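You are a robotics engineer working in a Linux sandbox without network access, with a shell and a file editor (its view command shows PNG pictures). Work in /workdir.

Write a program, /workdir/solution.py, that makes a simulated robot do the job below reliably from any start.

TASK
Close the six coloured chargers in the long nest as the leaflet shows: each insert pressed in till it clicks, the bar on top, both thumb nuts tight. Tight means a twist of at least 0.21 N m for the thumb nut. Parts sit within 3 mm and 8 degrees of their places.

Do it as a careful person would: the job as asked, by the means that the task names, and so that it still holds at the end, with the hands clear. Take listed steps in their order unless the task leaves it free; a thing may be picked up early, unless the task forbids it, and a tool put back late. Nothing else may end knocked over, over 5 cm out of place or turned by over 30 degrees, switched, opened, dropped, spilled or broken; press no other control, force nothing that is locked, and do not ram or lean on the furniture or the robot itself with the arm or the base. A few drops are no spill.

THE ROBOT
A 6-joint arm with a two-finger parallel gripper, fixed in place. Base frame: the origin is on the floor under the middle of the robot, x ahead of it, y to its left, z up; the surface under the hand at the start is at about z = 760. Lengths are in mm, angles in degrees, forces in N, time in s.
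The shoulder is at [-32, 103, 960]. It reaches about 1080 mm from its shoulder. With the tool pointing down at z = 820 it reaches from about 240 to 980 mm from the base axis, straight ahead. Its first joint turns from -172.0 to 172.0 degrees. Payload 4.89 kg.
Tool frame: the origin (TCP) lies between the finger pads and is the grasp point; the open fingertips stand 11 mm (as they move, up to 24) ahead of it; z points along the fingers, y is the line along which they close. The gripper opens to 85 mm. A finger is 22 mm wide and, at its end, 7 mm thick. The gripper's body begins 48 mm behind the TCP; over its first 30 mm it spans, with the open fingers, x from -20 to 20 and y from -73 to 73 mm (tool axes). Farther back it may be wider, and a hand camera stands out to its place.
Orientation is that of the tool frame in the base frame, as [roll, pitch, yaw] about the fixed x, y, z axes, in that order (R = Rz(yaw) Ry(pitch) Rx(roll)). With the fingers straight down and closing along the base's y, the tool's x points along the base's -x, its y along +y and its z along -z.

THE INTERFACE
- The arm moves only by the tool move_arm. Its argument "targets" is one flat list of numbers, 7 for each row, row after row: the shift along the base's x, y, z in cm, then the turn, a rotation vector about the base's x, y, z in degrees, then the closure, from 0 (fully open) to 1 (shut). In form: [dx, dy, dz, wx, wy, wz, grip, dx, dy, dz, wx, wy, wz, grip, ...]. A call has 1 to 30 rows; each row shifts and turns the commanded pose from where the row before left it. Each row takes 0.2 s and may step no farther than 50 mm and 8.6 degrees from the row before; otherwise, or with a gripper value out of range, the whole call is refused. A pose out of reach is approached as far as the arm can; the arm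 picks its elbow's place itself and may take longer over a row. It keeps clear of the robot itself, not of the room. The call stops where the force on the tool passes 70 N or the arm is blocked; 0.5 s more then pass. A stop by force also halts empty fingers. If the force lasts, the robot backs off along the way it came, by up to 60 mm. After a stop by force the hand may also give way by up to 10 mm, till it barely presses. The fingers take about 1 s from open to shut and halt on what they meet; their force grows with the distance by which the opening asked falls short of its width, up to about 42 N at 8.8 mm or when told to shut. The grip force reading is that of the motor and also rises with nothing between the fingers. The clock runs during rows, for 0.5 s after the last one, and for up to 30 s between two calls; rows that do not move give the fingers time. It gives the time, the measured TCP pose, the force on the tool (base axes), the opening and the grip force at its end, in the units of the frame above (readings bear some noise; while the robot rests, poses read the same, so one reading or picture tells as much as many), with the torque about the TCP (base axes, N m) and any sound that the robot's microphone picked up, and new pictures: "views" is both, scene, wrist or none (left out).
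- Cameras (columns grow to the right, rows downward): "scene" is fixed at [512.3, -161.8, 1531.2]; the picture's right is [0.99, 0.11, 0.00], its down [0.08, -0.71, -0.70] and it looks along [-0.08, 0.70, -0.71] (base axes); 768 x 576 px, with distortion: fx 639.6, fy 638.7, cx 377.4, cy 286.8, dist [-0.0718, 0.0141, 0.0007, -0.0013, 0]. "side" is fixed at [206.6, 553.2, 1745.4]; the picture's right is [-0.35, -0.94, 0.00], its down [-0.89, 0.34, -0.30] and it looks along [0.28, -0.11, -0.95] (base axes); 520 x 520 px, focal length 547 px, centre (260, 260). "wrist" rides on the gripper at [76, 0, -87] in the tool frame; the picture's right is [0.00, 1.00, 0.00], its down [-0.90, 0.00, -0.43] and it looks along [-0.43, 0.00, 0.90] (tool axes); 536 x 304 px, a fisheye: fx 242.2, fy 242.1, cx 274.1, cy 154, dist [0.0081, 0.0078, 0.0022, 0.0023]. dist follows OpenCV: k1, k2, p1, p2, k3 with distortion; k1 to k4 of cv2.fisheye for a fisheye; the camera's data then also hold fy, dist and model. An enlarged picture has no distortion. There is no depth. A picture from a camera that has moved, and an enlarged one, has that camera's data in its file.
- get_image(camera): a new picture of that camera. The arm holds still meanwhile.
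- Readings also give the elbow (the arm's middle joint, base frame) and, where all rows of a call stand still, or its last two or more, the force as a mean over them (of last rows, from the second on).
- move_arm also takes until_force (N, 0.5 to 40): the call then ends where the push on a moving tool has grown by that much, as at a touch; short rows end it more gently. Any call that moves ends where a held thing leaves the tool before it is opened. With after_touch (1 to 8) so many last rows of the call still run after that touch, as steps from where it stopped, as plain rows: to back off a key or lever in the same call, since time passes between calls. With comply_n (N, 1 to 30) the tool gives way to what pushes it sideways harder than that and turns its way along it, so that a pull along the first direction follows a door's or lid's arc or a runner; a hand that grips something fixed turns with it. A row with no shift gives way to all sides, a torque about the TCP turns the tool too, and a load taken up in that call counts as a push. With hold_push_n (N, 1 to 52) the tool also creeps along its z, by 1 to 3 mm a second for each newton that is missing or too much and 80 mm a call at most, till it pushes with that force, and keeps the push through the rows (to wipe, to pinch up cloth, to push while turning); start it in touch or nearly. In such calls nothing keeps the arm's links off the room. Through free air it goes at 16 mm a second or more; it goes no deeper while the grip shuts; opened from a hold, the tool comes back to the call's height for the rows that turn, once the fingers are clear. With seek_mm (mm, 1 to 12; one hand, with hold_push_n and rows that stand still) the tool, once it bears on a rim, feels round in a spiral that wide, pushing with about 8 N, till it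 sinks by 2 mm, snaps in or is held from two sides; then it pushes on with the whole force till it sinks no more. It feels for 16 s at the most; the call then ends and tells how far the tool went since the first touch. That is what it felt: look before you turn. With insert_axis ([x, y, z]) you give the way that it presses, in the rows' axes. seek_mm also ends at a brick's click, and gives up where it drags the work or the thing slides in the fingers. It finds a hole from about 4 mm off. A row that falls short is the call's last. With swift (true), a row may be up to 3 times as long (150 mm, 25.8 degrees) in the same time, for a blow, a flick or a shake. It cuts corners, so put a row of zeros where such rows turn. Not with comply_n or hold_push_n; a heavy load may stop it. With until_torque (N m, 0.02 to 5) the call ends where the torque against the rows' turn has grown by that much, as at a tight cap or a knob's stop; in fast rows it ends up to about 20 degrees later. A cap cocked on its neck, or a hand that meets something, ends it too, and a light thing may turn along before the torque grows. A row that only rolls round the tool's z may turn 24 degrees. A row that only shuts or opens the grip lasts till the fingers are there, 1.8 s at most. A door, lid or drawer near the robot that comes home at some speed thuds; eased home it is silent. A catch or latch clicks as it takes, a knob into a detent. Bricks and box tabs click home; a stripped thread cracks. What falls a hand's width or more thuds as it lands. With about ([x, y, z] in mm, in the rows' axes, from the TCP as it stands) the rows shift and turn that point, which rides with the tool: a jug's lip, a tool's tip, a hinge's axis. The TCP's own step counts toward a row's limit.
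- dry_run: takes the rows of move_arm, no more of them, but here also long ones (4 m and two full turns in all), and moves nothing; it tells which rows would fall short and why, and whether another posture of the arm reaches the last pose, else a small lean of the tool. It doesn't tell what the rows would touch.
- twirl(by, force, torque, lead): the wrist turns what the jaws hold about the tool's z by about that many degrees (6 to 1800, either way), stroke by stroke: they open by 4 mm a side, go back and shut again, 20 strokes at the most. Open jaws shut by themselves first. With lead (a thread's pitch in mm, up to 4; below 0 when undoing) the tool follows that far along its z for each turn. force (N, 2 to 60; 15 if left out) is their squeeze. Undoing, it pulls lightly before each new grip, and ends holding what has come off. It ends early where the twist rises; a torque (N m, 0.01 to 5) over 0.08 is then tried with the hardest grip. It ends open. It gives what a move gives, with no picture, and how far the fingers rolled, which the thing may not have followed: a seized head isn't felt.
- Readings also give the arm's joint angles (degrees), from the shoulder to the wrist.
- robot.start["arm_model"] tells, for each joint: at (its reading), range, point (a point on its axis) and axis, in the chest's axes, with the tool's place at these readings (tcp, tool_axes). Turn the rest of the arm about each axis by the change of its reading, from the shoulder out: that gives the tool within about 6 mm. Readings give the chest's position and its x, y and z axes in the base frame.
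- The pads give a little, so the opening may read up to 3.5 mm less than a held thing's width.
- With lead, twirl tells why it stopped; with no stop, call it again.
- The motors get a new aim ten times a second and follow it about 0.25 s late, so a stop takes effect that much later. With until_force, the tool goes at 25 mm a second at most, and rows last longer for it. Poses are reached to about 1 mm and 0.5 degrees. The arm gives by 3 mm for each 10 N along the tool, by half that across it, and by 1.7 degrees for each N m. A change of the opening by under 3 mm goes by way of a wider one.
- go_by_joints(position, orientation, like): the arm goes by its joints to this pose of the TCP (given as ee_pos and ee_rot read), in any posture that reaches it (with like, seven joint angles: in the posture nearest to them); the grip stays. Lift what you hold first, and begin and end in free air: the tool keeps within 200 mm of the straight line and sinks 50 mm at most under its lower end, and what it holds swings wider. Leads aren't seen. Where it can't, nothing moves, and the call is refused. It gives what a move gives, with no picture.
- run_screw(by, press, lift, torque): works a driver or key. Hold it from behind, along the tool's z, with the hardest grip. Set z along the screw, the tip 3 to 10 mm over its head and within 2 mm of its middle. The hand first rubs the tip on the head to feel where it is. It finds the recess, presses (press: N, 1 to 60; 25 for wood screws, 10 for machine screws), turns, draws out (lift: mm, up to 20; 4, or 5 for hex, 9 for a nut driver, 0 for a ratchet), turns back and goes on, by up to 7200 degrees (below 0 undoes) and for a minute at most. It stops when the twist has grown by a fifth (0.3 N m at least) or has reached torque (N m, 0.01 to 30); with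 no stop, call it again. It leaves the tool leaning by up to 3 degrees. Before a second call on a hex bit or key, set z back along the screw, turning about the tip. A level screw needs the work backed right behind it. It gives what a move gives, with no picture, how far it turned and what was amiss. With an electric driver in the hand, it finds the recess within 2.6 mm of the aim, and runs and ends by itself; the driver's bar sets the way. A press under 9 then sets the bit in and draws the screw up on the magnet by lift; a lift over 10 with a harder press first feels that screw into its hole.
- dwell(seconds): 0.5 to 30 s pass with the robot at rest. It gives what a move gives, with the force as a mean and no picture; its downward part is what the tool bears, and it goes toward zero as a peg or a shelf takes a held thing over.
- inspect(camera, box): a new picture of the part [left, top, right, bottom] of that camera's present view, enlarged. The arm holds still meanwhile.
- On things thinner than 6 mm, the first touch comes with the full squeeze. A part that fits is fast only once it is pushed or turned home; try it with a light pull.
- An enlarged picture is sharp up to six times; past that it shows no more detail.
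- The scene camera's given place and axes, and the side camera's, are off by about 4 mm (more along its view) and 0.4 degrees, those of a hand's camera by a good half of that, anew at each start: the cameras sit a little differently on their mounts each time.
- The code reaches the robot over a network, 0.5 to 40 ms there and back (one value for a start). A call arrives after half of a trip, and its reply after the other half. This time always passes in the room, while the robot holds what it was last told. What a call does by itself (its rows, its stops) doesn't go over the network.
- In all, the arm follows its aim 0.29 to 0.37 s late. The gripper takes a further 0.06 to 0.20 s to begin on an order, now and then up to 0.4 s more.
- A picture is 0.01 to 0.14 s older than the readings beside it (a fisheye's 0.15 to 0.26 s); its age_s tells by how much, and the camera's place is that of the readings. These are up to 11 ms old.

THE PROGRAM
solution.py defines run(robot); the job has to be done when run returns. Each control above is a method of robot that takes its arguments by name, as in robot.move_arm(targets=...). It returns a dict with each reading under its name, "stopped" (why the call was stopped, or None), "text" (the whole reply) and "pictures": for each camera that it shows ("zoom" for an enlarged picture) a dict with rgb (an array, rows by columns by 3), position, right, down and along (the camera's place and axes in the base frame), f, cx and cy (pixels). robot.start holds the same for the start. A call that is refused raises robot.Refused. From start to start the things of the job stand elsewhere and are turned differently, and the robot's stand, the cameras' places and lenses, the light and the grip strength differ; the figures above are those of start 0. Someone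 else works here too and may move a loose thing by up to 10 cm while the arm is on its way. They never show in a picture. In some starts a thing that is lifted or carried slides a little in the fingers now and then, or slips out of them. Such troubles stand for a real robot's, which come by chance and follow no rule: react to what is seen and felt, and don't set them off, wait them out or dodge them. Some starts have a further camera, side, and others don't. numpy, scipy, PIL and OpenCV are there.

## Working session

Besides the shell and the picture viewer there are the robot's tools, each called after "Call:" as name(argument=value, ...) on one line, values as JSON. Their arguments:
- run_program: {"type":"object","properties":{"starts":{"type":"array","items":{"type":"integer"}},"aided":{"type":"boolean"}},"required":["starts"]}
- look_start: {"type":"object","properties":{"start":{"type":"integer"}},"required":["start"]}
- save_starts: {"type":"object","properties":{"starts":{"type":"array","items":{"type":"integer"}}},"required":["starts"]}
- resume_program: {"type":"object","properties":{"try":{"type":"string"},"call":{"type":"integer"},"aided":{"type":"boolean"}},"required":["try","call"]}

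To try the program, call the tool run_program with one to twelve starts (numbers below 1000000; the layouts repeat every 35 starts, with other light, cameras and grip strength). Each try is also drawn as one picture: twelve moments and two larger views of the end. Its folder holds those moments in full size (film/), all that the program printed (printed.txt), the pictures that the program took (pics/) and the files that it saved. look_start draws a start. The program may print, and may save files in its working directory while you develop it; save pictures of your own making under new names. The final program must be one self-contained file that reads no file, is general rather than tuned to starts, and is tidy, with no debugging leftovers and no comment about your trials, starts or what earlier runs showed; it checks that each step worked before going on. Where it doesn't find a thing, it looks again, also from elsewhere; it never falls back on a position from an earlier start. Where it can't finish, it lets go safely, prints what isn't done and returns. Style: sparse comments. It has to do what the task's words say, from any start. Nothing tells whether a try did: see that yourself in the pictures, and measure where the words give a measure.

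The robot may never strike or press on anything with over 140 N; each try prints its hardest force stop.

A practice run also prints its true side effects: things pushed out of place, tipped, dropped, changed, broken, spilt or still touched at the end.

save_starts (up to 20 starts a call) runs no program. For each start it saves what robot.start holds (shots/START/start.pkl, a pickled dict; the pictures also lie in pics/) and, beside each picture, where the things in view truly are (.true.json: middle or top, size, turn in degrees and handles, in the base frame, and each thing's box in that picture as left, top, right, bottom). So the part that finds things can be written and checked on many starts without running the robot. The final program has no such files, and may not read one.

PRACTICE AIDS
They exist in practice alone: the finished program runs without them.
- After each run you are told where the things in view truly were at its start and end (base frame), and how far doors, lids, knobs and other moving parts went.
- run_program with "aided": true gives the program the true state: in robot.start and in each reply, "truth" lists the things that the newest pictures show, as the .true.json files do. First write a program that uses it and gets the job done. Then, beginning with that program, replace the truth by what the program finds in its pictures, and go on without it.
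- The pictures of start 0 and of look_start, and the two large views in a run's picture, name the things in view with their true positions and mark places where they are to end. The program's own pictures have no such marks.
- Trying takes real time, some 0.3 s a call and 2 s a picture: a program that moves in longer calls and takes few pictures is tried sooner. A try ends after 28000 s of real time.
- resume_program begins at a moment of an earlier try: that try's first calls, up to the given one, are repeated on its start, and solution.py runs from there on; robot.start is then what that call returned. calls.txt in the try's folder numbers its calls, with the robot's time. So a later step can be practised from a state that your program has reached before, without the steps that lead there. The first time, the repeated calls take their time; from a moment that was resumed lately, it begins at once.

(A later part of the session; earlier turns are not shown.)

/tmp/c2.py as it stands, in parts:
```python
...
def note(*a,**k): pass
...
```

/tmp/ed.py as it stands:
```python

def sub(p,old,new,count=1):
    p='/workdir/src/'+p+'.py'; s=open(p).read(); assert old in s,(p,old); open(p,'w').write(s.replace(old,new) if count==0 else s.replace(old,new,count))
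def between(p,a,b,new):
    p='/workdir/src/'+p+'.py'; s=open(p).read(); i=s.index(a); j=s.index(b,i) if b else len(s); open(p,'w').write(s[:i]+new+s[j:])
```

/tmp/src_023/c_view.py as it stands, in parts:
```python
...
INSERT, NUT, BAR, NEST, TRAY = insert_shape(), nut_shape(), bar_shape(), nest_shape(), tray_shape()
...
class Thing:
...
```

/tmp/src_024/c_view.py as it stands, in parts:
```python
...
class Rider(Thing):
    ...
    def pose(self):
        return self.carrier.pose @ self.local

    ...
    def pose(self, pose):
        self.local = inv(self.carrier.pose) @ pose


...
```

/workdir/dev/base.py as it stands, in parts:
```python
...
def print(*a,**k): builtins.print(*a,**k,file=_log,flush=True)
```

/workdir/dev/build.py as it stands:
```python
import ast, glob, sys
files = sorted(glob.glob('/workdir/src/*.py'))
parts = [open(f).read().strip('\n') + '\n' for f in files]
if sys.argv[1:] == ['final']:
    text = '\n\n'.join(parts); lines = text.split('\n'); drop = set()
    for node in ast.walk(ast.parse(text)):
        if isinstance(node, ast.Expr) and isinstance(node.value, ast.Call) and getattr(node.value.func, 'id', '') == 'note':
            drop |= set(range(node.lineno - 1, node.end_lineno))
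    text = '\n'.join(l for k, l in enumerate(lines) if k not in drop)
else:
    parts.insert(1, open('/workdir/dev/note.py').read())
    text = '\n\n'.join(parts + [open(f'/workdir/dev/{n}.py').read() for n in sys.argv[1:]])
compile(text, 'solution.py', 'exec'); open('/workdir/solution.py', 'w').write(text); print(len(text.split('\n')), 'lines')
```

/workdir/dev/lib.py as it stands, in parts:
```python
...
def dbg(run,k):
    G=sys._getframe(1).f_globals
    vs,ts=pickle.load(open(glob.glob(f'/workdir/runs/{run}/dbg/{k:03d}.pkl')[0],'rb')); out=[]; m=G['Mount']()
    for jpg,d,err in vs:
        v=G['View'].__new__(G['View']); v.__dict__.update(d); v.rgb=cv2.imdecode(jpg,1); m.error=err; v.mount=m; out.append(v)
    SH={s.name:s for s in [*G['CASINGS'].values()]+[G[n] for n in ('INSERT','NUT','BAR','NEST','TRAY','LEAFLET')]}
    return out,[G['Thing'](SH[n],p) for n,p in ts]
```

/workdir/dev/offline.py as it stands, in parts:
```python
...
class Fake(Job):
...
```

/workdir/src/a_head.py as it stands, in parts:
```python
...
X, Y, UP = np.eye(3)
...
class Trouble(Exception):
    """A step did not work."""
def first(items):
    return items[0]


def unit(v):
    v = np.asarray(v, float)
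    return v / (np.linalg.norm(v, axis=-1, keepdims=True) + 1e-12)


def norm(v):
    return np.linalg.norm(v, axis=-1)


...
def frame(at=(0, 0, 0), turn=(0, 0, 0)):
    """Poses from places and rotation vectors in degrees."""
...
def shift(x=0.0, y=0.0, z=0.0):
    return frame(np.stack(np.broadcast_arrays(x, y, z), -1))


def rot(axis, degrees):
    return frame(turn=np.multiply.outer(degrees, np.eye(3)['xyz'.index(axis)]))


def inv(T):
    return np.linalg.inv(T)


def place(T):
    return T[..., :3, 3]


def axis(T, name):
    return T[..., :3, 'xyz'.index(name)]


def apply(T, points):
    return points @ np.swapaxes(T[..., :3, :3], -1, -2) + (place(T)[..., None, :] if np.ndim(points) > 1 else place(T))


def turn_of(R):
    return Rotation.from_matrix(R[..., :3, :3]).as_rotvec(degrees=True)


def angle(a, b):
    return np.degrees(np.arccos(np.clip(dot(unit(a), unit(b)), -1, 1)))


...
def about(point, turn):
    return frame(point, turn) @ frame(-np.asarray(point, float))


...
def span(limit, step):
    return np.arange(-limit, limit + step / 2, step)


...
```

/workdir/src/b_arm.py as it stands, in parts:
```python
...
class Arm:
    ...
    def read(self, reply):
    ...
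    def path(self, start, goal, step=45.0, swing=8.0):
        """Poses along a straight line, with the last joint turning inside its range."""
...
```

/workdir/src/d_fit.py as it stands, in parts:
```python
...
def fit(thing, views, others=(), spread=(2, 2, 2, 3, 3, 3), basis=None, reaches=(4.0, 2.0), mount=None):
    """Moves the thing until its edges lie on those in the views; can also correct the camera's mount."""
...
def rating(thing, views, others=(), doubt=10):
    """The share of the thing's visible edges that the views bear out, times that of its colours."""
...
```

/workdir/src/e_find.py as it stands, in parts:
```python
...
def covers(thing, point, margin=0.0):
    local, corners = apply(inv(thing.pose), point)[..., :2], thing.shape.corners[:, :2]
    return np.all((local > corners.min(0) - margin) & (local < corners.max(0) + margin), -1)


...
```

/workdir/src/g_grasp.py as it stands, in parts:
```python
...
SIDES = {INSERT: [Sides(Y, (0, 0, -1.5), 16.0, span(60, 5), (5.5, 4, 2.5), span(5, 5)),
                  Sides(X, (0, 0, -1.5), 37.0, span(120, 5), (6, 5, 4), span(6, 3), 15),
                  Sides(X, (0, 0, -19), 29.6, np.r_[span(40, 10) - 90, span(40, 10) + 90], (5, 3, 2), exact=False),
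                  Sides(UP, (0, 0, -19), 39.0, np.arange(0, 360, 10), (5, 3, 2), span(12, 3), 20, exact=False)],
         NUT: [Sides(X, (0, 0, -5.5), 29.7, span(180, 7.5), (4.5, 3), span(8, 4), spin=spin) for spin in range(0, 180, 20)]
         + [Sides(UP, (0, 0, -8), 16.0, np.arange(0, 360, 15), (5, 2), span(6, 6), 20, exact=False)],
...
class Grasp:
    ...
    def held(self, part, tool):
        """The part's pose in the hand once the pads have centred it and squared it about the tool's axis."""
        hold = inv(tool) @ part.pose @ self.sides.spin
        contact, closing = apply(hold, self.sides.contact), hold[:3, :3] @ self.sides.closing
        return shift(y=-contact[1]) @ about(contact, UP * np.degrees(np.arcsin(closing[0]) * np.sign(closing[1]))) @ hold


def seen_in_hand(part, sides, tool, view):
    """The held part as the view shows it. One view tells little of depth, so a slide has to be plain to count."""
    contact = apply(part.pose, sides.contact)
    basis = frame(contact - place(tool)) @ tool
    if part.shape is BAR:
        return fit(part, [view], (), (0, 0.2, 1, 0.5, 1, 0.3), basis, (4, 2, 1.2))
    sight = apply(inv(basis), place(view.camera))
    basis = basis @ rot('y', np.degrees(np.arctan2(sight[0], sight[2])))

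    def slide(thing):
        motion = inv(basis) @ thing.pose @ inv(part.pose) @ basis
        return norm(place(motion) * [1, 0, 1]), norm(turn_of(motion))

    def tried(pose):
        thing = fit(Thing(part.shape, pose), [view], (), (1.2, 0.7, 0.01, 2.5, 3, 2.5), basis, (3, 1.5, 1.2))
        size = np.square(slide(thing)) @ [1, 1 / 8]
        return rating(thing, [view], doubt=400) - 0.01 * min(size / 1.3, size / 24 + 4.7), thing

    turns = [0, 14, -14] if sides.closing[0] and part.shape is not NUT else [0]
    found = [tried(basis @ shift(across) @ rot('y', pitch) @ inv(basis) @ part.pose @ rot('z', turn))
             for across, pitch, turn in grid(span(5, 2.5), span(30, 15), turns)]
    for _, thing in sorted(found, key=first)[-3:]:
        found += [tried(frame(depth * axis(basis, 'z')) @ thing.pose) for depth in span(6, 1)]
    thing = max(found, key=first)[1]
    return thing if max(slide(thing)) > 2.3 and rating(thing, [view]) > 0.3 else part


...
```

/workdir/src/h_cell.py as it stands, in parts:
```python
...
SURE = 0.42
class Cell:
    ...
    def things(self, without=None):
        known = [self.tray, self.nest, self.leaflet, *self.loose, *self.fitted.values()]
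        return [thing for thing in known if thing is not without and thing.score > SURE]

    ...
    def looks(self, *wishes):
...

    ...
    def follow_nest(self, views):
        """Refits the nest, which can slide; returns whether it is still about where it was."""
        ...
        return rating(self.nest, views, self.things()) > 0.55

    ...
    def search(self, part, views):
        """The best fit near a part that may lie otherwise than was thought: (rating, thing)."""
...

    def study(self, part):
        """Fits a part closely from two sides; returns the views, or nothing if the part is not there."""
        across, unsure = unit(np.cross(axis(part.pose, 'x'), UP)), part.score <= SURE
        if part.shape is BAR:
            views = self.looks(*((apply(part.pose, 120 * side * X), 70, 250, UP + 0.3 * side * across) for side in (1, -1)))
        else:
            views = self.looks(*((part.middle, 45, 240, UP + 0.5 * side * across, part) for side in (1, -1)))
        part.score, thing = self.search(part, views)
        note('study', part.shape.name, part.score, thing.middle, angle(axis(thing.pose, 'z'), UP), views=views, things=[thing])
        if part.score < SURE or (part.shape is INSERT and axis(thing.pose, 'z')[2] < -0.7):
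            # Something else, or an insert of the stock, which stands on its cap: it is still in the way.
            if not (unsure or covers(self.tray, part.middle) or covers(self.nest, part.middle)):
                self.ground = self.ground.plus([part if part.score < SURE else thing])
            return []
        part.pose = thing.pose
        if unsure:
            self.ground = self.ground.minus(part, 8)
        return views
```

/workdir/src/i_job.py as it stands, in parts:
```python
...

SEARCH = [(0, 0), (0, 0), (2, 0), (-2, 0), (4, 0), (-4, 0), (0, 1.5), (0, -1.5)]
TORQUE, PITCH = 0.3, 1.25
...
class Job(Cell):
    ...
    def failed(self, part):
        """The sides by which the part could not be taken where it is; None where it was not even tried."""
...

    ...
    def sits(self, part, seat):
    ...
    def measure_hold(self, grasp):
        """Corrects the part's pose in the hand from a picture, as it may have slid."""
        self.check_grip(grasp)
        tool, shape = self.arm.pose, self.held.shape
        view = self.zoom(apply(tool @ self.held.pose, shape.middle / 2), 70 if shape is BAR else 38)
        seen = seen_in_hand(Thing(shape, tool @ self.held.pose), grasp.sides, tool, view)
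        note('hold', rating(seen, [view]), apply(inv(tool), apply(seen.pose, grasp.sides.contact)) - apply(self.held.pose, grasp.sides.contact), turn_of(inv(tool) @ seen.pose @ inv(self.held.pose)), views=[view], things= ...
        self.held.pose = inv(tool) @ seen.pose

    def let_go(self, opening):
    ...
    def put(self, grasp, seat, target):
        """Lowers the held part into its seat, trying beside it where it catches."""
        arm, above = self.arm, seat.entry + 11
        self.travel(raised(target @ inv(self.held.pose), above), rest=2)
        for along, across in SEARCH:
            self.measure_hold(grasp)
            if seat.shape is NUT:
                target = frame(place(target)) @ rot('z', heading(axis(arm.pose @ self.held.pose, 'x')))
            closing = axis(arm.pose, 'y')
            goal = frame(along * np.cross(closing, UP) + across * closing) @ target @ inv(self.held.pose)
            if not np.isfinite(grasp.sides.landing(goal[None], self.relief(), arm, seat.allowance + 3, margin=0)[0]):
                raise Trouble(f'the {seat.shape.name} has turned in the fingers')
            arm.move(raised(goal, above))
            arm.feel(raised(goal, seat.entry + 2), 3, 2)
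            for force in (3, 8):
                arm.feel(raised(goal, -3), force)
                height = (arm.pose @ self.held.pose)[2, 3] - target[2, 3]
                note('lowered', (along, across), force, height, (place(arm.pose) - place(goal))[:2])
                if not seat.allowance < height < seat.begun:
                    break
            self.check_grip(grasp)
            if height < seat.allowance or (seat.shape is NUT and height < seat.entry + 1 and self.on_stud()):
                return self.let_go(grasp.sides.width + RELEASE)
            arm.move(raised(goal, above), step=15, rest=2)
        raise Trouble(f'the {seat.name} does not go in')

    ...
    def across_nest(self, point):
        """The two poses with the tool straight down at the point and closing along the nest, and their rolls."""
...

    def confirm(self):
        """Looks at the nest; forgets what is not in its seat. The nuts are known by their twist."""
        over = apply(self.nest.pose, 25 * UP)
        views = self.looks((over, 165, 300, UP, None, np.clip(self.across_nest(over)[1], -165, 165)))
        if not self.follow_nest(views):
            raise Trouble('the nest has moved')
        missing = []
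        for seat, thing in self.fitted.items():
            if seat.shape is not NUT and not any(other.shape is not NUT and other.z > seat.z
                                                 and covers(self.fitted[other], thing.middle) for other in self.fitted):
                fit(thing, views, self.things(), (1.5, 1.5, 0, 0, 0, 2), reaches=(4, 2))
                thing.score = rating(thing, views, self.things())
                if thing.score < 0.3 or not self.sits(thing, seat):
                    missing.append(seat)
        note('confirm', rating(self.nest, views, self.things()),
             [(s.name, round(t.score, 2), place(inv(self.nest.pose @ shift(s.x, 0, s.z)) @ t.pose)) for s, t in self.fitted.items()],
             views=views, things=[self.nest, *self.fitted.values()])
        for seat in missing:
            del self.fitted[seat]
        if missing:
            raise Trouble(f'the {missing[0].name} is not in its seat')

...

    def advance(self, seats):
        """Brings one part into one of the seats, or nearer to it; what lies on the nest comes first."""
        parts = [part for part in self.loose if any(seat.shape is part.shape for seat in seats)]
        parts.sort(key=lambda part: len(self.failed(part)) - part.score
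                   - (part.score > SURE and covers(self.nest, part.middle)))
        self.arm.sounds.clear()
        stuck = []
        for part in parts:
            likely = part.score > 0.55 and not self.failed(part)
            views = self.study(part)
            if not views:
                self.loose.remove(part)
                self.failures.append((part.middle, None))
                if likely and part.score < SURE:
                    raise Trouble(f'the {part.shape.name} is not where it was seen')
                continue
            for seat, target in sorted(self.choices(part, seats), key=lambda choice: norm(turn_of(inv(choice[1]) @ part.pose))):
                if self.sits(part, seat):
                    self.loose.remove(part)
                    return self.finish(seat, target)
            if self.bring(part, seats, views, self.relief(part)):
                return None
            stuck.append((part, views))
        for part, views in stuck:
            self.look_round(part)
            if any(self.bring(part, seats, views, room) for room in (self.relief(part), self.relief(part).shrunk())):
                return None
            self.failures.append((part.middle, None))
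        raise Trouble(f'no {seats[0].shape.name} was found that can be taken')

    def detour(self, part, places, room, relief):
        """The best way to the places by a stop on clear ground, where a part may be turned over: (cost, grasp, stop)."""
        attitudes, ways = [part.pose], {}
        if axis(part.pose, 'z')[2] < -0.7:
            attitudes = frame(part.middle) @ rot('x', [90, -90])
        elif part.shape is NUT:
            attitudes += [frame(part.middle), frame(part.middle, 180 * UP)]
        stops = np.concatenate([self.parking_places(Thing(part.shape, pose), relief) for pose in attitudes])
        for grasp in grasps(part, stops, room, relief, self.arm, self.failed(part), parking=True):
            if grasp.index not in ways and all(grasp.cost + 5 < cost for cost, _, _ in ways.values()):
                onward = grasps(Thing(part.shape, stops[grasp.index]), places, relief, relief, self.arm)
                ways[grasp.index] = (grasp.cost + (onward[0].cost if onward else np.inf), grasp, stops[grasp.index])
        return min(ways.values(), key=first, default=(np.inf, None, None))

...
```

View /tmp/m.jpg

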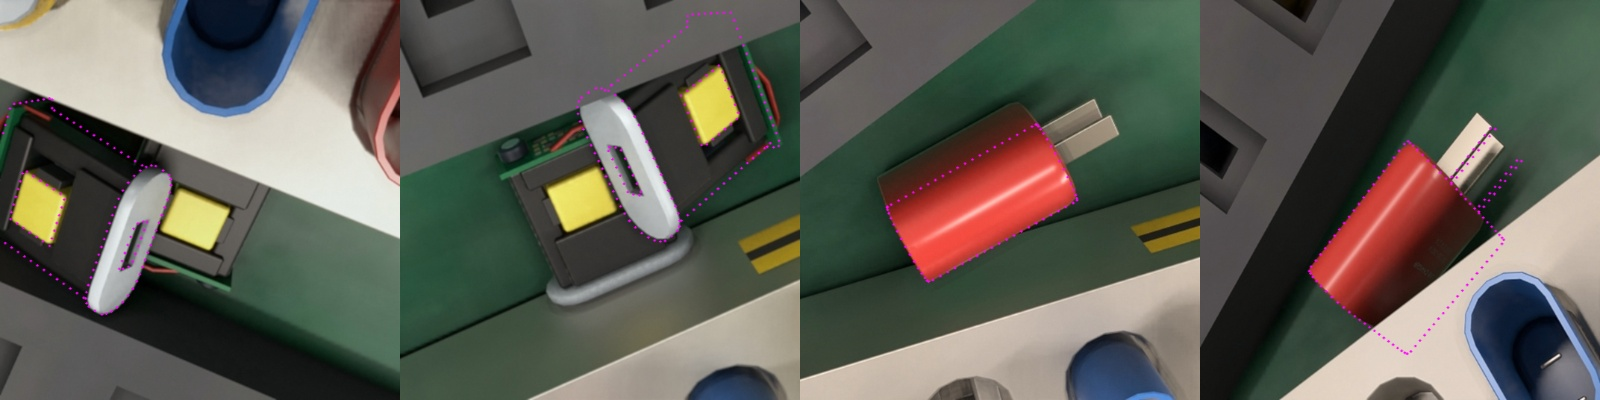

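```bash
cd /workdir; cat > /tmp/q7.py <<'E'
import sys; sys.path.insert(0,'/workdir/dev'); A=sys.argv[1:]; sys.argv=sys.argv[:1]
exec(open('/workdir/dev/offline.py').read().split("if __name__")[0])
for d in sorted(glob.glob('/workdir/runs/03[3-9]*')):
    r=d.split('/')[-1]
    try: L=open(d+'/log.txt').read(); m=re.search(r'\[(\d+)\] survey (.*)',L); st=dbg(r,int(m[1]))[1][3:]
    except Exception as e: continue
    sc=[float(x) for x in re.findall(r"', ([\d.]+),",m[2])]
    n=lambda s:sum(s in t.shape.name for t in st)
    print(r[4:],n('casing'),n('insert'),n('nut'),n('bar'),[(t.shape.name[:3],s,int(angle(axis(t.pose,'z'),UP))) for t,s in zip(st,sc) if s<0.6 or angle(axis(t.pose,'z'),UP)>30], 'unsure',[ (a[:3],float(b)) for a,b in re.findall(r"\('([a-z ]+)', ([\d.]+),",m[2]) if 0.33<float(b)<=0.42])
E
python3 /tmp/q7.py
```

```text
start37 6 6 2 1 [('ins', 0.56, 3), ('ins', 0.48, 4), ('ins', 0.45, 87), ('ins', 0.42, 87)] unsure [('ins', 0.42), ('ins', 0.38), ('ins', 0.34)]
start38 6 6 2 1 [('ins', 0.63, 86), ('blu', 0.46, 0)] unsure [('thu', 0.4)]
start39 6 6 2 1 [('ins', 0.58, 86), ('ins', 0.58, 4), ('ins', 0.53, 87)] unsure []
start51 6 6 2 1 [('ins', 0.58, 87), ('ins', 0.55, 87), ('red', 0.54, 0), ('ins', 0.51, 87)] unsure []
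start36 6 7 2 1 [('ins', 0.54, 0), ('ins', 0.52, 87)] unsure [('ins', 0.4)]
start43 6 6 2 1 [('ins', 0.5, 86), ('ins', 0.46, 6), ('ins', 0.43, 87)] unsure [('ins', 0.39)]
start42 6 6 2 1 [] unsure [('thu', 0.39), ('ins', 0.34)]
start44 6 7 2 1 [('ins', 0.55, 5), ('ins', 0.48, 87), ('ins', 0.46, 2), ('ins', 0.43, 87)] unsure [('ins', 0.34)]
start45 6 7 3 1 [('thu', 0.58, 0), ('ins', 0.57, 87), ('ins', 0.5, 86), ('ins', 0.49, 0)] unsure [('ins', 0.42)]
start47 6 7 2 1 [('ins', 0.63, 87), ('ins', 0.61, 86), ('ins', 0.55, 88), ('ins', 0.53, 87), ('ins', 0.53, 5)] unsure [('ins', 0.39)]
start48 6 7 2 1 [('ins', 0.58, 86), ('ins', 0.57, 86), ('ins', 0.55, 86), ('ins', 0.55, 86), ('ins', 0.52, 1)] unsure [('ins', 0.41), ('thu', 0.37)]
start49 6 7 2 1 [('ins', 0.59, 8), ('ins', 0.59, 88), ('ins', 0.56, 88), ('ins', 0.54, 0)] unsure [('ins', 0.41), ('thu', 0.39)]
start50 6 6 2 1 [('blu', 0.74, 89), ('ins', 0.63, 86), ('ins', 0.52, 86)] unsure [('thu', 0.36)]
start53 6 5 2 1 [('ins', 0.59, 3), ('ins', 0.46, 87)] unsure [('ins', 0.41)]
start40 6 7 2 1 [('ins', 0.56, 86), ('ins', 0.47, 86), ('ins', 0.45, 3)] unsure [('ins', 0.37)]
start41 6 7 2 1 [('ins', 0.64, 87), ('ins', 0.53, 87), ('ins', 0.51, 1), ('ins', 0.48, 87)] unsure [('ins', 0.41)]
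start46 6 6 2 1 [('ins', 0.5, 86)] unsure [('ins', 0.41)]
start52 5 6 2 1 [('ins', 0.51, 87)] unsure []
start54 6 7 3 1 [('yel', 0.52, 0), ('ins', 0.52, 87), ('ins', 0.43, 1), ('thu', 0.42, 0)] unsure [('thu', 0.42), ('ins', 0.39)]
start77 6 6 2 1 [] unsure [('thu', 0.38)]
```

```bash
cd /workdir; cat > /tmp/q8.py <<'E'
exec(open('/tmp/ed.py').read())
# close views shared by study and confirm
between('h_cell',"    def study(self, part):","        part.score, thing = self.search",'''    def close_views(self, part):
        across = unit(np.cross(axis(part.pose, 'x'), UP))
        if part.shape is BAR:
            return self.looks(*((apply(part.pose, 120 * side * X), 70, 250, UP + 0.3 * side * across) for side in (1, -1)))
        return self.looks(*((part.middle, 45, 240, UP + 0.5 * side * across, part) for side in (1, -1)))

    def study(self, part):
        """Fits a part closely from two sides; returns the views, or nothing if the part is not there."""
        views, unsure = self.close_views(part), part.score <= SURE
''')
between('i_job',"    def confirm(self):","        for seat in missing:",'''    def seen_in_seat(self, seat, views):
        thing = fit(self.fitted[seat], views, self.things(), (1.5, 1.5, 0, 0, 0, 2), reaches=(4, 2))
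        note('seat', seat.name, rating(thing, views, self.things()), place(inv(self.nest.pose @ shift(seat.x, 0, seat.z)) @ thing.pose))
        return rating(thing, views, self.things()) > 0.3 and self.sits(thing, seat)

    def confirm(self):
        """Looks at the nest; forgets what is not in its seat. The nuts are known by their twist."""
        over = apply(self.nest.pose, 25 * UP)
        views = self.looks((over, 165, 300, UP, None, np.clip(self.across_nest(over)[1], -165, 165)))
        if not self.follow_nest(views):
            raise Trouble('the nest has moved')
        parts = {seat: thing for seat, thing in self.fitted.items() if seat.shape is not NUT}
        missing = [seat for seat, thing in parts.items()
                   if not any(other.z > seat.z and covers(parts[other], thing.middle) for other in parts)
                   and not (self.seen_in_seat(seat, views) or self.seen_in_seat(seat, self.close_views(thing)))]
        note('confirm', rating(self.nest, views, self.things()), views=views, things=[self.nest, *self.fitted.values()])
''')
sub('i_job','''        """Brings one part into one of the seats, or nearer to it; what lies on the nest comes first."""
        parts = [part for part in self.loose if any(seat.shape is part.shape for seat in seats)]
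        parts.sort(key=lambda part: len(self.failed(part)) - part.score
                   - (part.score > SURE and covers(self.nest, part.middle)))
''','''        """Brings one part into one of the seats, or nearer to it."""
        parts = sorted((part for part in self.loose if any(seat.shape is part.shape for seat in seats)), key=self.urgency, reverse=True)
''')
sub('i_job','''    def advance(self, seats):''','''    def urgency(self, part):
        """What is on the nest comes first; then what lies on its side, as it cannot be put into every seat."""
        lying = abs(part.pose[2, 2]) < 0.5
        return part.score + (part.score > SURE) * (covers(self.nest, part.middle) + 0.6 * lying) - len(self.failed(part))

    def advance(self, seats):''')
sub('i_job',"        elif part.shape is NUT:\n            attitudes +=","        elif part.shape is NUT or self.failed(part):\n            attitudes +=")
sub('i_job',"SEARCH = [(0, 0), (0, 0), (2, 0), (-2, 0), (4, 0), (-4, 0), (0, 1.5), (0, -1.5)]","SEARCH = [(0, 0), (0, 0), (2, 0), (-2, 0), (0, 1.5), (0, -1.5), (4, 0), (-4, 0)]")
sub('i_job','''        """Corrects the part's pose in the hand from a picture, as it may have slid."""''','''        """Corrects the part's pose in the hand from a picture; returns whether it has slid."""''')
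sub('i_job',"""        self.held.pose = inv(tool) @ seen.pose
""","""        before, self.held.pose = self.held.corners, inv(tool) @ seen.pose
        return norm(self.held.corners - before).max() > 2
""")
sub('i_job',"""        for along, across in SEARCH:
            self.measure_hold(grasp)
""","""        offsets = itertools.cycle(SEARCH)
        for _ in range(11):
            if self.measure_hold(grasp):
                offsets = itertools.cycle(SEARCH[1:])
            along, across = next(offsets)
""")
E
python3 /tmp/q8.py; cat /tmp/hold2.py
```

```text
import sys; sys.path.insert(0,'/workdir/dev'); A=sys.argv[1:]; sys.argv=sys.argv[:1]
exec(open('/workdir/dev/offline.py').read().split("if __name__")[0])
cases=pickle.load(open('/tmp/holds.pkl','rb')); j=Fake('030_start3')
def load(c):
    r,k,side=c[:3]; vs,ts=dbg(r,k); v=vs[0]; tool=v.given@inv(j.eye); seen=ts[0]; sides=SIDES[seen.shape][side[1]]
    m=re.search(r'\[%03d\] hold \S+ \[(.*?)\] \[(.*?)\]'%k,open(f'/workdir/runs/{r}/log.txt').read())
    d,w=np.array(m[1].split(),float),np.array(m[2].split(),float)
    h=inv(tool)@seen.pose; c1=apply(h,sides.contact); h0=frame(-d)@about(c1,-w)@h
    return v,tool,seen,sides,Thing(seen.shape,tool@h0),seen.middle-c[7]
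def err(t,c): return (heading(axis(t.pose,'x'))-c[5]+90)%180-90
if A[0]=='show':
  ims=[]
  for c in cases:
    if abs(c[4])>2.5:
        v,tool,seen,sides,prior,true=load(c); print(c[:5],'prior',err(prior,c), turn_of(inv(prior.pose)@seen.pose))
        contact=apply(prior.pose,sides.contact); basis=frame(contact-place(tool))@tool; sight=apply(inv(basis),place(v.camera)); basis=basis@rot('y',np.degrees(np.arctan2(sight[0],sight[2])))
        for a in span(12,3):
            t=fit(Thing(INSERT,seen.pose@rot('z',a)),[v],(),(1.2,0.7,0.01,2.5,3,2.5),basis,(3,1.5,1.2)); print('   ',a,round(err(t,c),1),round(angle(axis(t.pose,'z'),UP),1),c[6],round(rating(t,[v],doubt=400),3),t.middle-true)
        ims.append(overlay(seen,v))
  mont(ims,'/tmp/m.jpg',3)
else:
  E=[]
  for c in [c for c in cases if c[2]==('insert',1)][int(A[1])::2]:
    v,tool,seen,sides,prior,true=load(c); t=seen_in_hand(prior,sides,tool,v); E.append((c[4],err(t,c),*c[7],*(t.middle-true)))
    if max(abs(c[4]),abs(err(t,c)))>1.8 or norm(t.middle-seen.middle)>0.7: print(c[:2],round(c[4],1),round(err(t,c),1),c[7],t.middle-true)
  print(np.sqrt(np.mean(np.square(E),0)))
```

```bash
cd /workdir; cat > /tmp/q9.py <<'E'
import sys; sys.path.insert(0,'/workdir/dev'); A=sys.argv[1:]; sys.argv=sys.argv[:1]
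exec(open('/workdir/dev/offline.py').read().split("if __name__")[0])
j=Fake('036_start54')
def load(r,k,side):
    vs,ts=dbg(r,k); v=vs[0]; tool=v.given@inv(j.eye); seen=ts[0]; sides=SIDES[seen.shape][side]
    m=re.search(r'\[%03d\] hold \S+ \[(.*?)\] \[(.*?)\]'%k,open(f'/workdir/runs/{r}/log.txt').read())
    d,w=np.array(m[1].split(),float),np.array(m[2].split(),float)
    h=inv(tool)@seen.pose; c1=apply(h,sides.contact); h0=frame(-d)@about(c1,-w)@h
    return v,tool,seen,sides,Thing(seen.shape,tool@h0)
for k in (30,31,32,33):
    v,tool,seen,sides,prior=load('036_start41',k,0)
    contact=apply(prior.pose,sides.contact); basis=frame(contact-place(tool))@tool; sight=apply(inv(basis),place(v.camera)); basis=basis@rot('y',np.degrees(np.arctan2(sight[0],sight[2])))
    print(k,'prior',rating(prior,[v],doubt=400),turn_of(inv(tool)@prior.pose@rot('x',180)))
    for a in span(6,2):
        t=fit(Thing(INSERT,basis@rot('x',a)@inv(basis)@prior.pose),[v],(),(1.2,0.7,0.01,2.5,3,2.5),basis,(3,1.5,1.2)); print('   ',a,round(rating(t,[v],doubt=400),3),turn_of(inv(tool)@t.pose@inv(prior.pose)@tool))
E
python3 /tmp/q9.py
```

```text
30 prior 0.21652194244072745 [0.21 0.1  0.05]
    -6.0 0.264 [ 3.7  -1.33  2.03]
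    -4.0 0.28 [ 3.   -1.43  1.1 ]
    -2.0 0.277 [ 2.75 -1.5  -0.17]
    0.0 0.306 [ 1.6  -1.52 -1.15]
    2.0 0.328 [-2.42 -1.54 -0.6 ]
    4.0 0.325 [-2.61 -1.48 -0.93]
    6.0 0.284 [-3.03 -1.42 -1.29]
31 prior 0.2763317172376033 [ 2.26 -1.49 -1.14]
    -6.0 0.277 [ 3.53 -0.2   2.02]
    -4.0 0.27 [ 1.6  -0.23  2.28]
    -2.0 0.316 [ 0.32 -0.18  0.44]
    0.0 0.321 [-0.15 -0.16 -0.26]
    2.0 0.325 [-0.47 -0.14 -0.67]
    4.0 0.333 [-4.58 -0.14  0.29]
    6.0 0.326 [-4.85 -0.13 -0.03]
32 prior 0.20984694964340794 [ 2.27 -1.47 -1.16]
    -6.0 0.252 [ 3.65 -0.22  1.93]
    -4.0 0.263 [ 2.27 -0.26  1.64]
    -2.0 0.282 [ 0.47 -0.19  0.71]
    0.0 0.266 [ 1.42 -0.19 -0.31]
    2.0 0.318 [-4.38 -0.3   0.45]
    4.0 0.315 [-4.58 -0.27  0.13]
    6.0 0.308 [-4.86 -0.22 -0.21]
33 prior 0.26664556641063714 [ 2.26 -1.48 -1.15]
    -6.0 0.276 [ 3.29 -0.32  3.  ]
    -4.0 0.275 [ 2.6  -0.28  1.71]
    -2.0 0.307 [ 0.   -0.27  0.76]
    0.0 0.261 [ 0.45 -0.17 -0.27]
    2.0 0.331 [-4.32 -0.28  0.37]
    4.0 0.325 [-4.51 -0.25  0.07]
    6.0 0.323 [-4.8  -0.23 -0.28]
```

```bash
cd /workdir; cat > /tmp/q10.py <<'E'
exec(open('/tmp/ed.py').read())
sub('g_grasp',"""        found += [tried(frame(depth * axis(basis, 'z')) @ thing.pose) for depth in span(6, 1)]
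""","""        found += [tried(frame(depth * axis(basis, 'z')) @ thing.pose) for depth in span(6, 1)]
        found += [tried(about(contact, roll * axis(tool, 'x')) @ thing.pose) for roll in (-4, -2, 2, 4)]
""")
E
python3 /tmp/q10.py; cat > /tmp/q11.py <<'E'
import sys; sys.path.insert(0,'/workdir/dev'); A=sys.argv[1:]; sys.argv=sys.argv[:1]
exec(open('/workdir/dev/offline.py').read().split("if __name__")[0])
j=Fake('036_start54'); out=[]
for d in sorted(glob.glob('/workdir/runs/03[56]*')):
    r=d.split('/')[-1]; L=open(d+'/log.txt').read()
    for m in re.finditer(r'direct ([a-z ]+?)(?: \d)? (\d+) [\d.]+ [\d.]+ [\d.]+\n(?:(?!direct|TROUBLE).*\n)*?.*\[(\d+)\] hold \S+ \[(.*?)\] \[(.*?)\] \| truth ([a-z ]+) \[(.*?)\] yaw (\S+) tilt (\d+)',L):
        if m[1]=='bar': continue
        vs,ts=dbg(r,int(m[3])); v=vs[0]; tool=v.given@inv(j.eye); seen=ts[0]; sides=SIDES[seen.shape][int(m[2])]
        dd,w=np.array(m[4].split(),float),np.array(m[5].split(),float)
        h=inv(tool)@seen.pose; h0=frame(-dd)@about(apply(h,sides.contact),-w)@h
        true=seen.middle-np.array(m[7].split(),float); prior=Thing(seen.shape,tool@h0)
        t=seen_in_hand(prior,sides,tool,v)
        out.append((r,int(m[3]),m[1].split()[-1],int(m[2]),(t.middle-true)@tool[:3,:3],norm((t.middle-true)[:2]),angle(axis(t.pose,'z'),UP)-int(m[9]),t is prior))
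pickle.dump(out,open(A[0],'wb'))
E
(SRC=/tmp/src_036 python3 /tmp/q11.py /tmp/ha.pkl & python3 /tmp/q11.py /tmp/hb.pkl; wait); python3 - <<'E'
import pickle,numpy as np
a,b=[pickle.load(open(f'/tmp/h{x}.pkl','rb')) for x in 'ab']
for kind in sorted({(x[2],min(x[3],1)) for x in a}):
    for n,o in (('old',a),('new',b)):
        e=np.array([x[5:] for x in o if (x[2],min(x[3],1))==kind],float); print(kind,n,len(e),'xy rms %.2f max %.1f'%(np.sqrt((e[:,0]**2).mean()),e[:,0].max()),'tilt rms %.2f'%np.sqrt((e[:,1]**2).mean()),'kept',int(e[:,2].sum()))
for x,y in zip(a,b):
    if abs(x[5]-y[5])>0.4: print(x[:4],x[4].round(1),y[4].round(1))
E
```

```text
('casing', 0) old 82 xy rms 0.60 max 1.8 tilt rms 0.52 kept 80
('casing', 0) new 82 xy rms 0.60 max 1.8 tilt rms 0.52 kept 80
('casing', 1) old 3 xy rms 0.82 max 1.4 tilt rms 0.67 kept 3
('casing', 1) new 3 xy rms 0.82 max 1.4 tilt rms 0.67 kept 3
('insert', 0) old 50 xy rms 0.72 max 1.5 tilt rms 1.17 kept 45
('insert', 0) new 50 xy rms 0.68 max 1.1 tilt rms 1.11 kept 45
('insert', 1) old 30 xy rms 2.73 max 13.8 tilt rms 3.31 kept 23
('insert', 1) new 30 xy rms 2.50 max 12.5 tilt rms 3.40 kept 23
('nut', 0) old 10 xy rms 0.62 max 1.0 tilt rms 0.42 kept 10
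('nut', 0) new 10 xy rms 0.62 max 1.0 tilt rms 0.42 kept 10
('nut', 1) old 14 xy rms 0.60 max 1.3 tilt rms 0.48 kept 13
('nut', 1) new 14 xy rms 0.60 max 1.3 tilt rms 0.48 kept 13
('035_start45', 40, 'insert', 0) [-0.5 -1.4  1.5] [ 0.2 -0.   0.7]
('035_start49', 61, 'insert', 1) [-2.2 -0.8  4.1] [ 0.  -0.4  1. ]
('036_start41', 30, 'insert', 0) [-0.6 -1.1  0.8] [-0.6  0.3  0.8]
('036_start46', 38, 'insert', 1) [-13.3  -3.6   0.9] [-11.8  -4.1  -1.7]
```

```bash
cd /workdir; python3 /tmp/p1.py 2>&1 | grep -v -e sides -e landing; cat > dev/e18.py <<'E'
_grasps = grasps
def grasps(part, places, room, relief, arm, failed=(), parking=False):
    if part.shape is INSERT and not parking and abs(part.pose[2, 2]) < 0.5:
        return []
    return _grasps(part, places, room, relief, arm, failed, parking)
_failed = Job.failed
Job.failed = lambda job, part: _failed(job, part) or ([None] if part.shape is INSERT and abs(part.pose[2, 2]) < 0.5 else [])
E
python3 dev/build.py e18; cp -r src /tmp/src_037
```

```text
[779.03 672.17 766.34] [0.75 0.66 0.05] ['yellow casing 3', 'yellow casing 4', 'red casing 2', 'red casing 6', 'blue casing 1', 'blue casing 5', 'insert 6', 'insert 5', 'insert 4', 'insert 3', 'insert 1']
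inf (2, np.float64(21.09858580388056), np.float64(41.6), np.float64(22.664309673134273)) [374.37 547.69 768.46] 3.9924027919769287
inf (2, np.float64(18.59858580388056), np.float64(41.6), np.float64(22.664309673134273)) [374.37 547.69 768.46] 4.30141019821167
inf (2, np.float64(21.09858580388056), np.float64(41.6), np.float64(22.664309673134273)) [374.37 547.69 768.46] 3.948578357696533
inf (2, np.float64(18.59858580388056), np.float64(41.6), np.float64(22.664309673134273)) [374.37 547.69 768.46] 4.310410737991333
[444.07 553.15 767.15] [-0.94  0.34  0.04] ['yellow casing 3', 'yellow casing 4', 'red casing 2', 'red casing 6', 'blue casing 1', 'blue casing 5', 'insert 6', 'insert 5', 'insert 4', 'insert 3', 'insert 1']
inf (2, np.float64(1.46966263791395), np.float64(41.6), np.float64(2.4494377298565833)) [443.21 533.68 768.33] 4.409000635147095
inf (2, np.float64(1.46966263791395), np.float64(41.6), np.float64(2.4494377298565833)) [443.21 533.68 768.33] 4.480813503265381
37.68302632724456 (2, np.float64(33.76788599656066), np.float64(41.6), np.float64(27.559619988469382)) [329.99 525.05 799.57] 4.894552707672119
35.18302632724456 (2, np.float64(31.267885996560658), np.float64(41.6), np.float64(27.559619988469382)) [329.99 525.05 799.57] 5.559392929077148
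1787 lines
```

```bash
cd /workdir; cat > /tmp/q12.py <<'E'
exec(open('/tmp/ed.py').read())
sub('i_job',"""        attitudes, ways = [part.pose], {}
""","""        attitudes, failed, ways = [part.pose], self.failed(part), {}
""")
sub('i_job',"elif part.shape is NUT or self.failed(part):","elif part.shape is NUT or failed:")
sub('i_job',"self.arm, self.failed(part), parking=True):","self.arm, failed, parking=True):")
sub('i_job',"""                ways[grasp.index] = (grasp.cost + (onward[0].cost if onward else np.inf), grasp, stops[grasp.index])
""","""                rest = onward[0].cost if onward else 500 if failed else np.inf
                ways[grasp.index] = (grasp.cost + rest, grasp, stops[grasp.index])
""")
E
python3 /tmp/q12.py; python3 /tmp/p1.py 2>&1 | grep -v -e sides -e landing | cut -c1-150; python3 dev/build.py e18; rm -rf /tmp/src_037; cp -r src /tmp/src_037
```

```text
[779.03 672.17 766.34] [0.75 0.66 0.05] ['yellow casing 3', 'yellow casing 4', 'red casing 2', 'red casing 6', 'blue casing 1', 'blue casing 5', 'inse
inf (2, np.float64(21.09858580388056), np.float64(41.6), np.float64(22.664309673134273)) [374.37 547.69 768.46] 4.100451946258545
inf (2, np.float64(18.59858580388056), np.float64(41.6), np.float64(22.664309673134273)) [374.37 547.69 768.46] 4.288220405578613
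521.0985858038806 (2, np.float64(21.09858580388056), np.float64(41.6), np.float64(22.664309673134273)) [374.37 547.69 768.46] 4.328335762023926
518.5985858038806 (2, np.float64(18.59858580388056), np.float64(41.6), np.float64(22.664309673134273)) [374.37 547.69 768.46] 4.770026445388794
[444.07 553.15 767.15] [-0.94  0.34  0.04] ['yellow casing 3', 'yellow casing 4', 'red casing 2', 'red casing 6', 'blue casing 1', 'blue casing 5', 'i
inf (2, np.float64(1.46966263791395), np.float64(41.6), np.float64(2.4494377298565833)) [443.21 533.68 768.33] 4.651885986328125
inf (2, np.float64(1.46966263791395), np.float64(41.6), np.float64(2.4494377298565833)) [443.21 533.68 768.33] 4.539378881454468
37.68302632724456 (2, np.float64(33.76788599656066), np.float64(41.6), np.float64(27.559619988469382)) [329.99 525.05 799.57] 5.049136638641357
35.18302632724456 (2, np.float64(31.267885996560658), np.float64(41.6), np.float64(27.559619988469382)) [329.99 525.05 799.57] 5.152329921722412
1788 lines
```

Call:
run_program(starts=[52,48,46,51], aided=true)

```text
start 52: the program ran to its end; ended at 1211 s after 426 calls; force stops 0; side effects: none; picture: runs/037_start52/film.png
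truly, at the start (base frame, mm): closing nest middle [612.0, 347.0, 806.0], turned 156.0 degrees; blue casing middle [789.0, 352.0, 788.0], turned -90.0 degrees; red casing middle [473.0, 521.0, 788.0], turned 55.0 degrees; yellow casing middle [621.0, 552.0, 793.0], turned 45.0 degrees; yellow casing middle [718.0, 454.0, 793.0], turned 45.0 degrees; blue casing middle [534.0, 773.0, 788.0], turned 101.0 degrees; red casing middle [653.0, 519.0, 793.0], turned 45.0 degrees; clamp bar middle [730.0, 629.0, 792.0], turned -45.0 degrees; power insert middle [602.0, 663.0, 789.0], turned 45.0 degrees; power insert middle [715.0, 709.0, 779.0], turned 136.0 degrees; power insert middle [668.0, 598.0, 789.0], turned 45.0 degrees; power insert middle [700.0, 566.0, 789.0], turned 45.0 degrees; power insert middle [779.0, 672.0, 767.0], turned 132.0 degrees; power insert middle [765.0, 501.0, 789.0], turned 45.0 degrees; thumb nut middle [550.0, 669.0, 793.0], turned -45.0 degrees; thumb nut middle [805.0, 483.0, 796.0], turned 69.0 degrees
truly, at the end (base frame, mm): closing nest middle [612.0, 346.0, 806.0], turned 156.0 degrees; blue casing middle [699.0, 307.0, 796.0], turned 66.0 degrees; red casing middle [526.0, 384.0, 796.0], turned -114.0 degrees; yellow casing middle [595.0, 354.0, 796.0], turned -114.0 degrees; yellow casing middle [629.0, 337.0, 796.0], turned -114.0 degrees; blue casing middle [560.0, 369.0, 796.0], turned 67.0 degrees; red casing middle [664.0, 323.0, 796.0], turned -114.0 degrees; clamp bar middle [613.0, 346.0, 835.0], turned -24.0 degrees; power insert middle [629.0, 337.0, 808.0], turned -112.0 degrees; power insert middle [699.0, 307.0, 808.0], turned -115.0 degrees; power insert middle [560.0, 369.0, 808.0], turned -113.0 degrees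; power insert middle [526.0, 384.0, 808.0], turned -114.0 degrees; power insert middle [664.0, 323.0, 808.0], turned -114.0 degrees; power insert middle [595.0, 354.0, 808.0], turned -113.0 degrees; thumb nut middle [482.0, 404.0, 849.0], turned -38.0 degrees; thumb nut middle [742.0, 289.0, 849.0], turned 176.0 degrees
Looking again: no blue casing was found that can be taken
Done: six chargers closed and clamped.

start 48: the program ran to its end; ended at 1707 s after 634 calls; force stops 0; side effects: none; picture: runs/037_start48/film.png
truly, at the start (base frame, mm): closing nest middle [452.0, 377.0, 806.0], turned -55.0 degrees; blue casing middle [689.0, 310.0, 788.0], turned -159.0 degrees; red casing middle [368.0, 573.0, 788.0], turned 53.0 degrees; yellow casing middle [515.0, 516.0, 793.0], turned 45.0 degrees; yellow casing middle [545.0, 416.0, 788.0], turned -52.0 degrees; blue casing middle [482.0, 549.0, 793.0], turned 45.0 degrees; red casing middle [547.0, 484.0, 793.0], turned 45.0 degrees; clamp bar middle [624.0, 593.0, 792.0], turned -45.0 degrees; power insert middle [496.0, 628.0, 789.0], turned 45.0 degrees; power insert middle [444.0, 711.0, 767.0], turned -110.0 degrees; power insert middle [707.0, 606.0, 767.0], turned 146.0 degrees; power insert middle [617.0, 689.0, 767.0], turned -47.0 degrees; power insert middle [664.0, 635.0, 767.0], turned -57.0 degrees; power insert middle [659.0, 465.0, 789.0], turned 45.0 degrees; thumb nut middle [444.0, 634.0, 793.0], turned -45.0 degrees; thumb nut middle [665.0, 413.0, 793.0], turned -45.0 degrees
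truly, at the end (base frame, mm): closing nest middle [452.0, 377.0, 806.0], turned -55.0 degrees; blue casing middle [485.0, 331.0, 796.0], turned -146.0 degrees; red casing middle [505.0, 299.0, 796.0], turned 35.0 degrees; yellow casing middle [441.0, 394.0, 796.0], turned 35.0 degrees; yellow casing middle [462.0, 362.0, 796.0], turned -145.0 degrees; blue casing middle [397.0, 455.0, 796.0], turned 35.0 degrees; red casing middle [420.0, 425.0, 796.0], turned 35.0 degrees; clamp bar middle [452.0, 377.0, 835.0], turned 125.0 degrees; power insert middle [420.0, 425.0, 808.0], turned 35.0 degrees; power insert middle [441.0, 394.0, 808.0], turned 35.0 degrees; power insert middle [505.0, 299.0, 808.0], turned 35.0 degrees; power insert middle [462.0, 362.0, 808.0], turned 35.0 degrees; power insert middle [485.0, 331.0, 808.0], turned 35.0 degrees; power insert middle [397.0, 455.0, 808.0], turned 35.0 degrees; thumb nut middle [533.0, 261.0, 849.0], turned -123.0 degrees; thumb nut middle [370.0, 494.0, 849.0], turned 103.0 degrees
Looking again: stopped in row 26: the held thing left the tool; the commanded pose is now the measured one
Looking again: the fingers met something above the insert
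Looking again: stopped in row 22: the held thing left the tool; the commanded pose is now the measured one
Done: six chargers closed and clamped.

start 46: the program ran to its end; ended at 1318 s after 478 calls; force stops 0; side effects: none; picture: runs/037_start46/film.png
truly, at the start (base frame, mm): closing nest middle [554.0, 255.0, 806.0], turned -63.0 degrees; blue casing middle [805.0, 490.0, 788.0], turned 154.0 degrees; red casing middle [520.0, 511.0, 793.0], turned 45.0 degrees; yellow casing middle [585.0, 445.0, 793.0], turned 45.0 degrees; yellow casing middle [683.0, 348.0, 793.0], turned 45.0 degrees; blue casing middle [553.0, 478.0, 793.0], turned 45.0 degrees; red casing middle [483.0, 664.0, 788.0], turned -36.0 degrees; clamp bar middle [695.0, 523.0, 792.0], turned -45.0 degrees; power insert middle [567.0, 557.0, 789.0], turned 45.0 degrees; power insert middle [734.0, 573.0, 767.0], turned 124.0 degrees; power insert middle [632.0, 492.0, 789.0], turned 45.0 degrees; power insert middle [665.0, 460.0, 789.0], turned 45.0 degrees; power insert middle [697.0, 427.0, 789.0], turned 45.0 degrees; power insert middle [730.0, 395.0, 789.0], turned 45.0 degrees; thumb nut middle [515.0, 563.0, 793.0], turned -45.0 degrees; thumb nut middle [735.0, 342.0, 793.0], turned -45.0 degrees
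truly, at the end (base frame, mm): closing nest middle [553.0, 255.0, 806.0], turned -63.0 degrees; blue casing middle [580.0, 204.0, 796.0], turned 27.0 degrees; red casing middle [526.0, 305.0, 796.0], turned 27.0 degrees; yellow casing middle [562.0, 238.0, 796.0], turned 27.0 degrees; yellow casing middle [545.0, 272.0, 796.0], turned 27.0 degrees; blue casing middle [511.0, 340.0, 796.0], turned 27.0 degrees; red casing middle [596.0, 170.0, 796.0], turned -153.0 degrees; clamp bar middle [553.0, 255.0, 835.0], turned 117.0 degrees; power insert middle [545.0, 272.0, 808.0], turned 27.0 degrees; power insert middle [511.0, 340.0, 808.0], turned 25.0 degrees; power insert middle [562.0, 238.0, 808.0], turned 28.0 degrees; power insert middle [596.0, 170.0, 808.0], turned 27.0 degrees; power insert middle [580.0, 204.0, 808.0], turned 27.0 degrees; power insert middle [526.0, 305.0, 808.0], turned 27.0 degrees; thumb nut middle [618.0, 129.0, 849.0], turned -162.0 degrees; thumb nut middle [489.0, 382.0, 849.0], turned 102.0 degrees
Looking again: the insert is no longer there
Done: six chargers closed and clamped.

start 51: the program ran to its end; ended at 1283 s after 476 calls; force stops 0; side effects: none; picture: runs/037_start51/film.png
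truly, at the start (base frame, mm): closing nest middle [456.0, 546.0, 806.0], turned -34.0 degrees; blue casing middle [686.0, 487.0, 793.0], turned 45.0 degrees; red casing middle [558.0, 733.0, 788.0], turned 30.0 degrees; yellow casing middle [621.0, 552.0, 793.0], turned 45.0 degrees; yellow casing middle [718.0, 454.0, 793.0], turned 45.0 degrees; blue casing middle [638.0, 326.0, 788.0], turned 63.0 degrees; red casing middle [762.0, 385.0, 788.0], turned -180.0 degrees; clamp bar middle [730.0, 629.0, 792.0], turned -45.0 degrees; power insert middle [602.0, 664.0, 789.0], turned 45.0 degrees; power insert middle [635.0, 631.0, 789.0], turned 45.0 degrees; power insert middle [667.0, 598.0, 789.0], turned 45.0 degrees; power insert middle [845.0, 591.0, 767.0], turned 49.0 degrees; power insert middle [627.0, 411.0, 767.0], turned -123.0 degrees; power insert middle [583.0, 370.0, 767.0], turned -55.0 degrees; thumb nut middle [537.0, 654.0, 796.0], turned 15.0 degrees; thumb nut middle [785.0, 456.0, 796.0], turned -62.0 degrees
truly, at the end (base frame, mm): closing nest middle [456.0, 546.0, 806.0], turned -34.0 degrees; blue casing middle [376.0, 598.0, 796.0], turned 56.0 degrees; red casing middle [535.0, 494.0, 796.0], turned 56.0 degrees; yellow casing middle [472.0, 535.0, 796.0], turned 57.0 degrees; yellow casing middle [440.0, 556.0, 796.0], turned 56.0 degrees; blue casing middle [503.0, 514.0, 796.0], turned 56.0 degrees; red casing middle [409.0, 577.0, 796.0], turned -124.0 degrees; clamp bar middle [457.0, 546.0, 835.0], turned -34.0 degrees; power insert middle [440.0, 556.0, 808.0], turned 56.0 degrees; power insert middle [409.0, 577.0, 808.0], turned 56.0 degrees; power insert middle [376.0, 598.0, 808.0], turned 55.0 degrees; power insert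 middle [535.0, 494.0, 808.0], turned 55.0 degrees; power insert middle [472.0, 535.0, 808.0], turned 56.0 degrees; power insert middle [503.0, 514.0, 808.0], turned 56.0 degrees; thumb nut middle [574.0, 467.0, 849.0], turned -63.0 degrees; thumb nut middle [338.0, 625.0, 849.0], turned 92.0 degrees
Done: six chargers closed and clamped.
```

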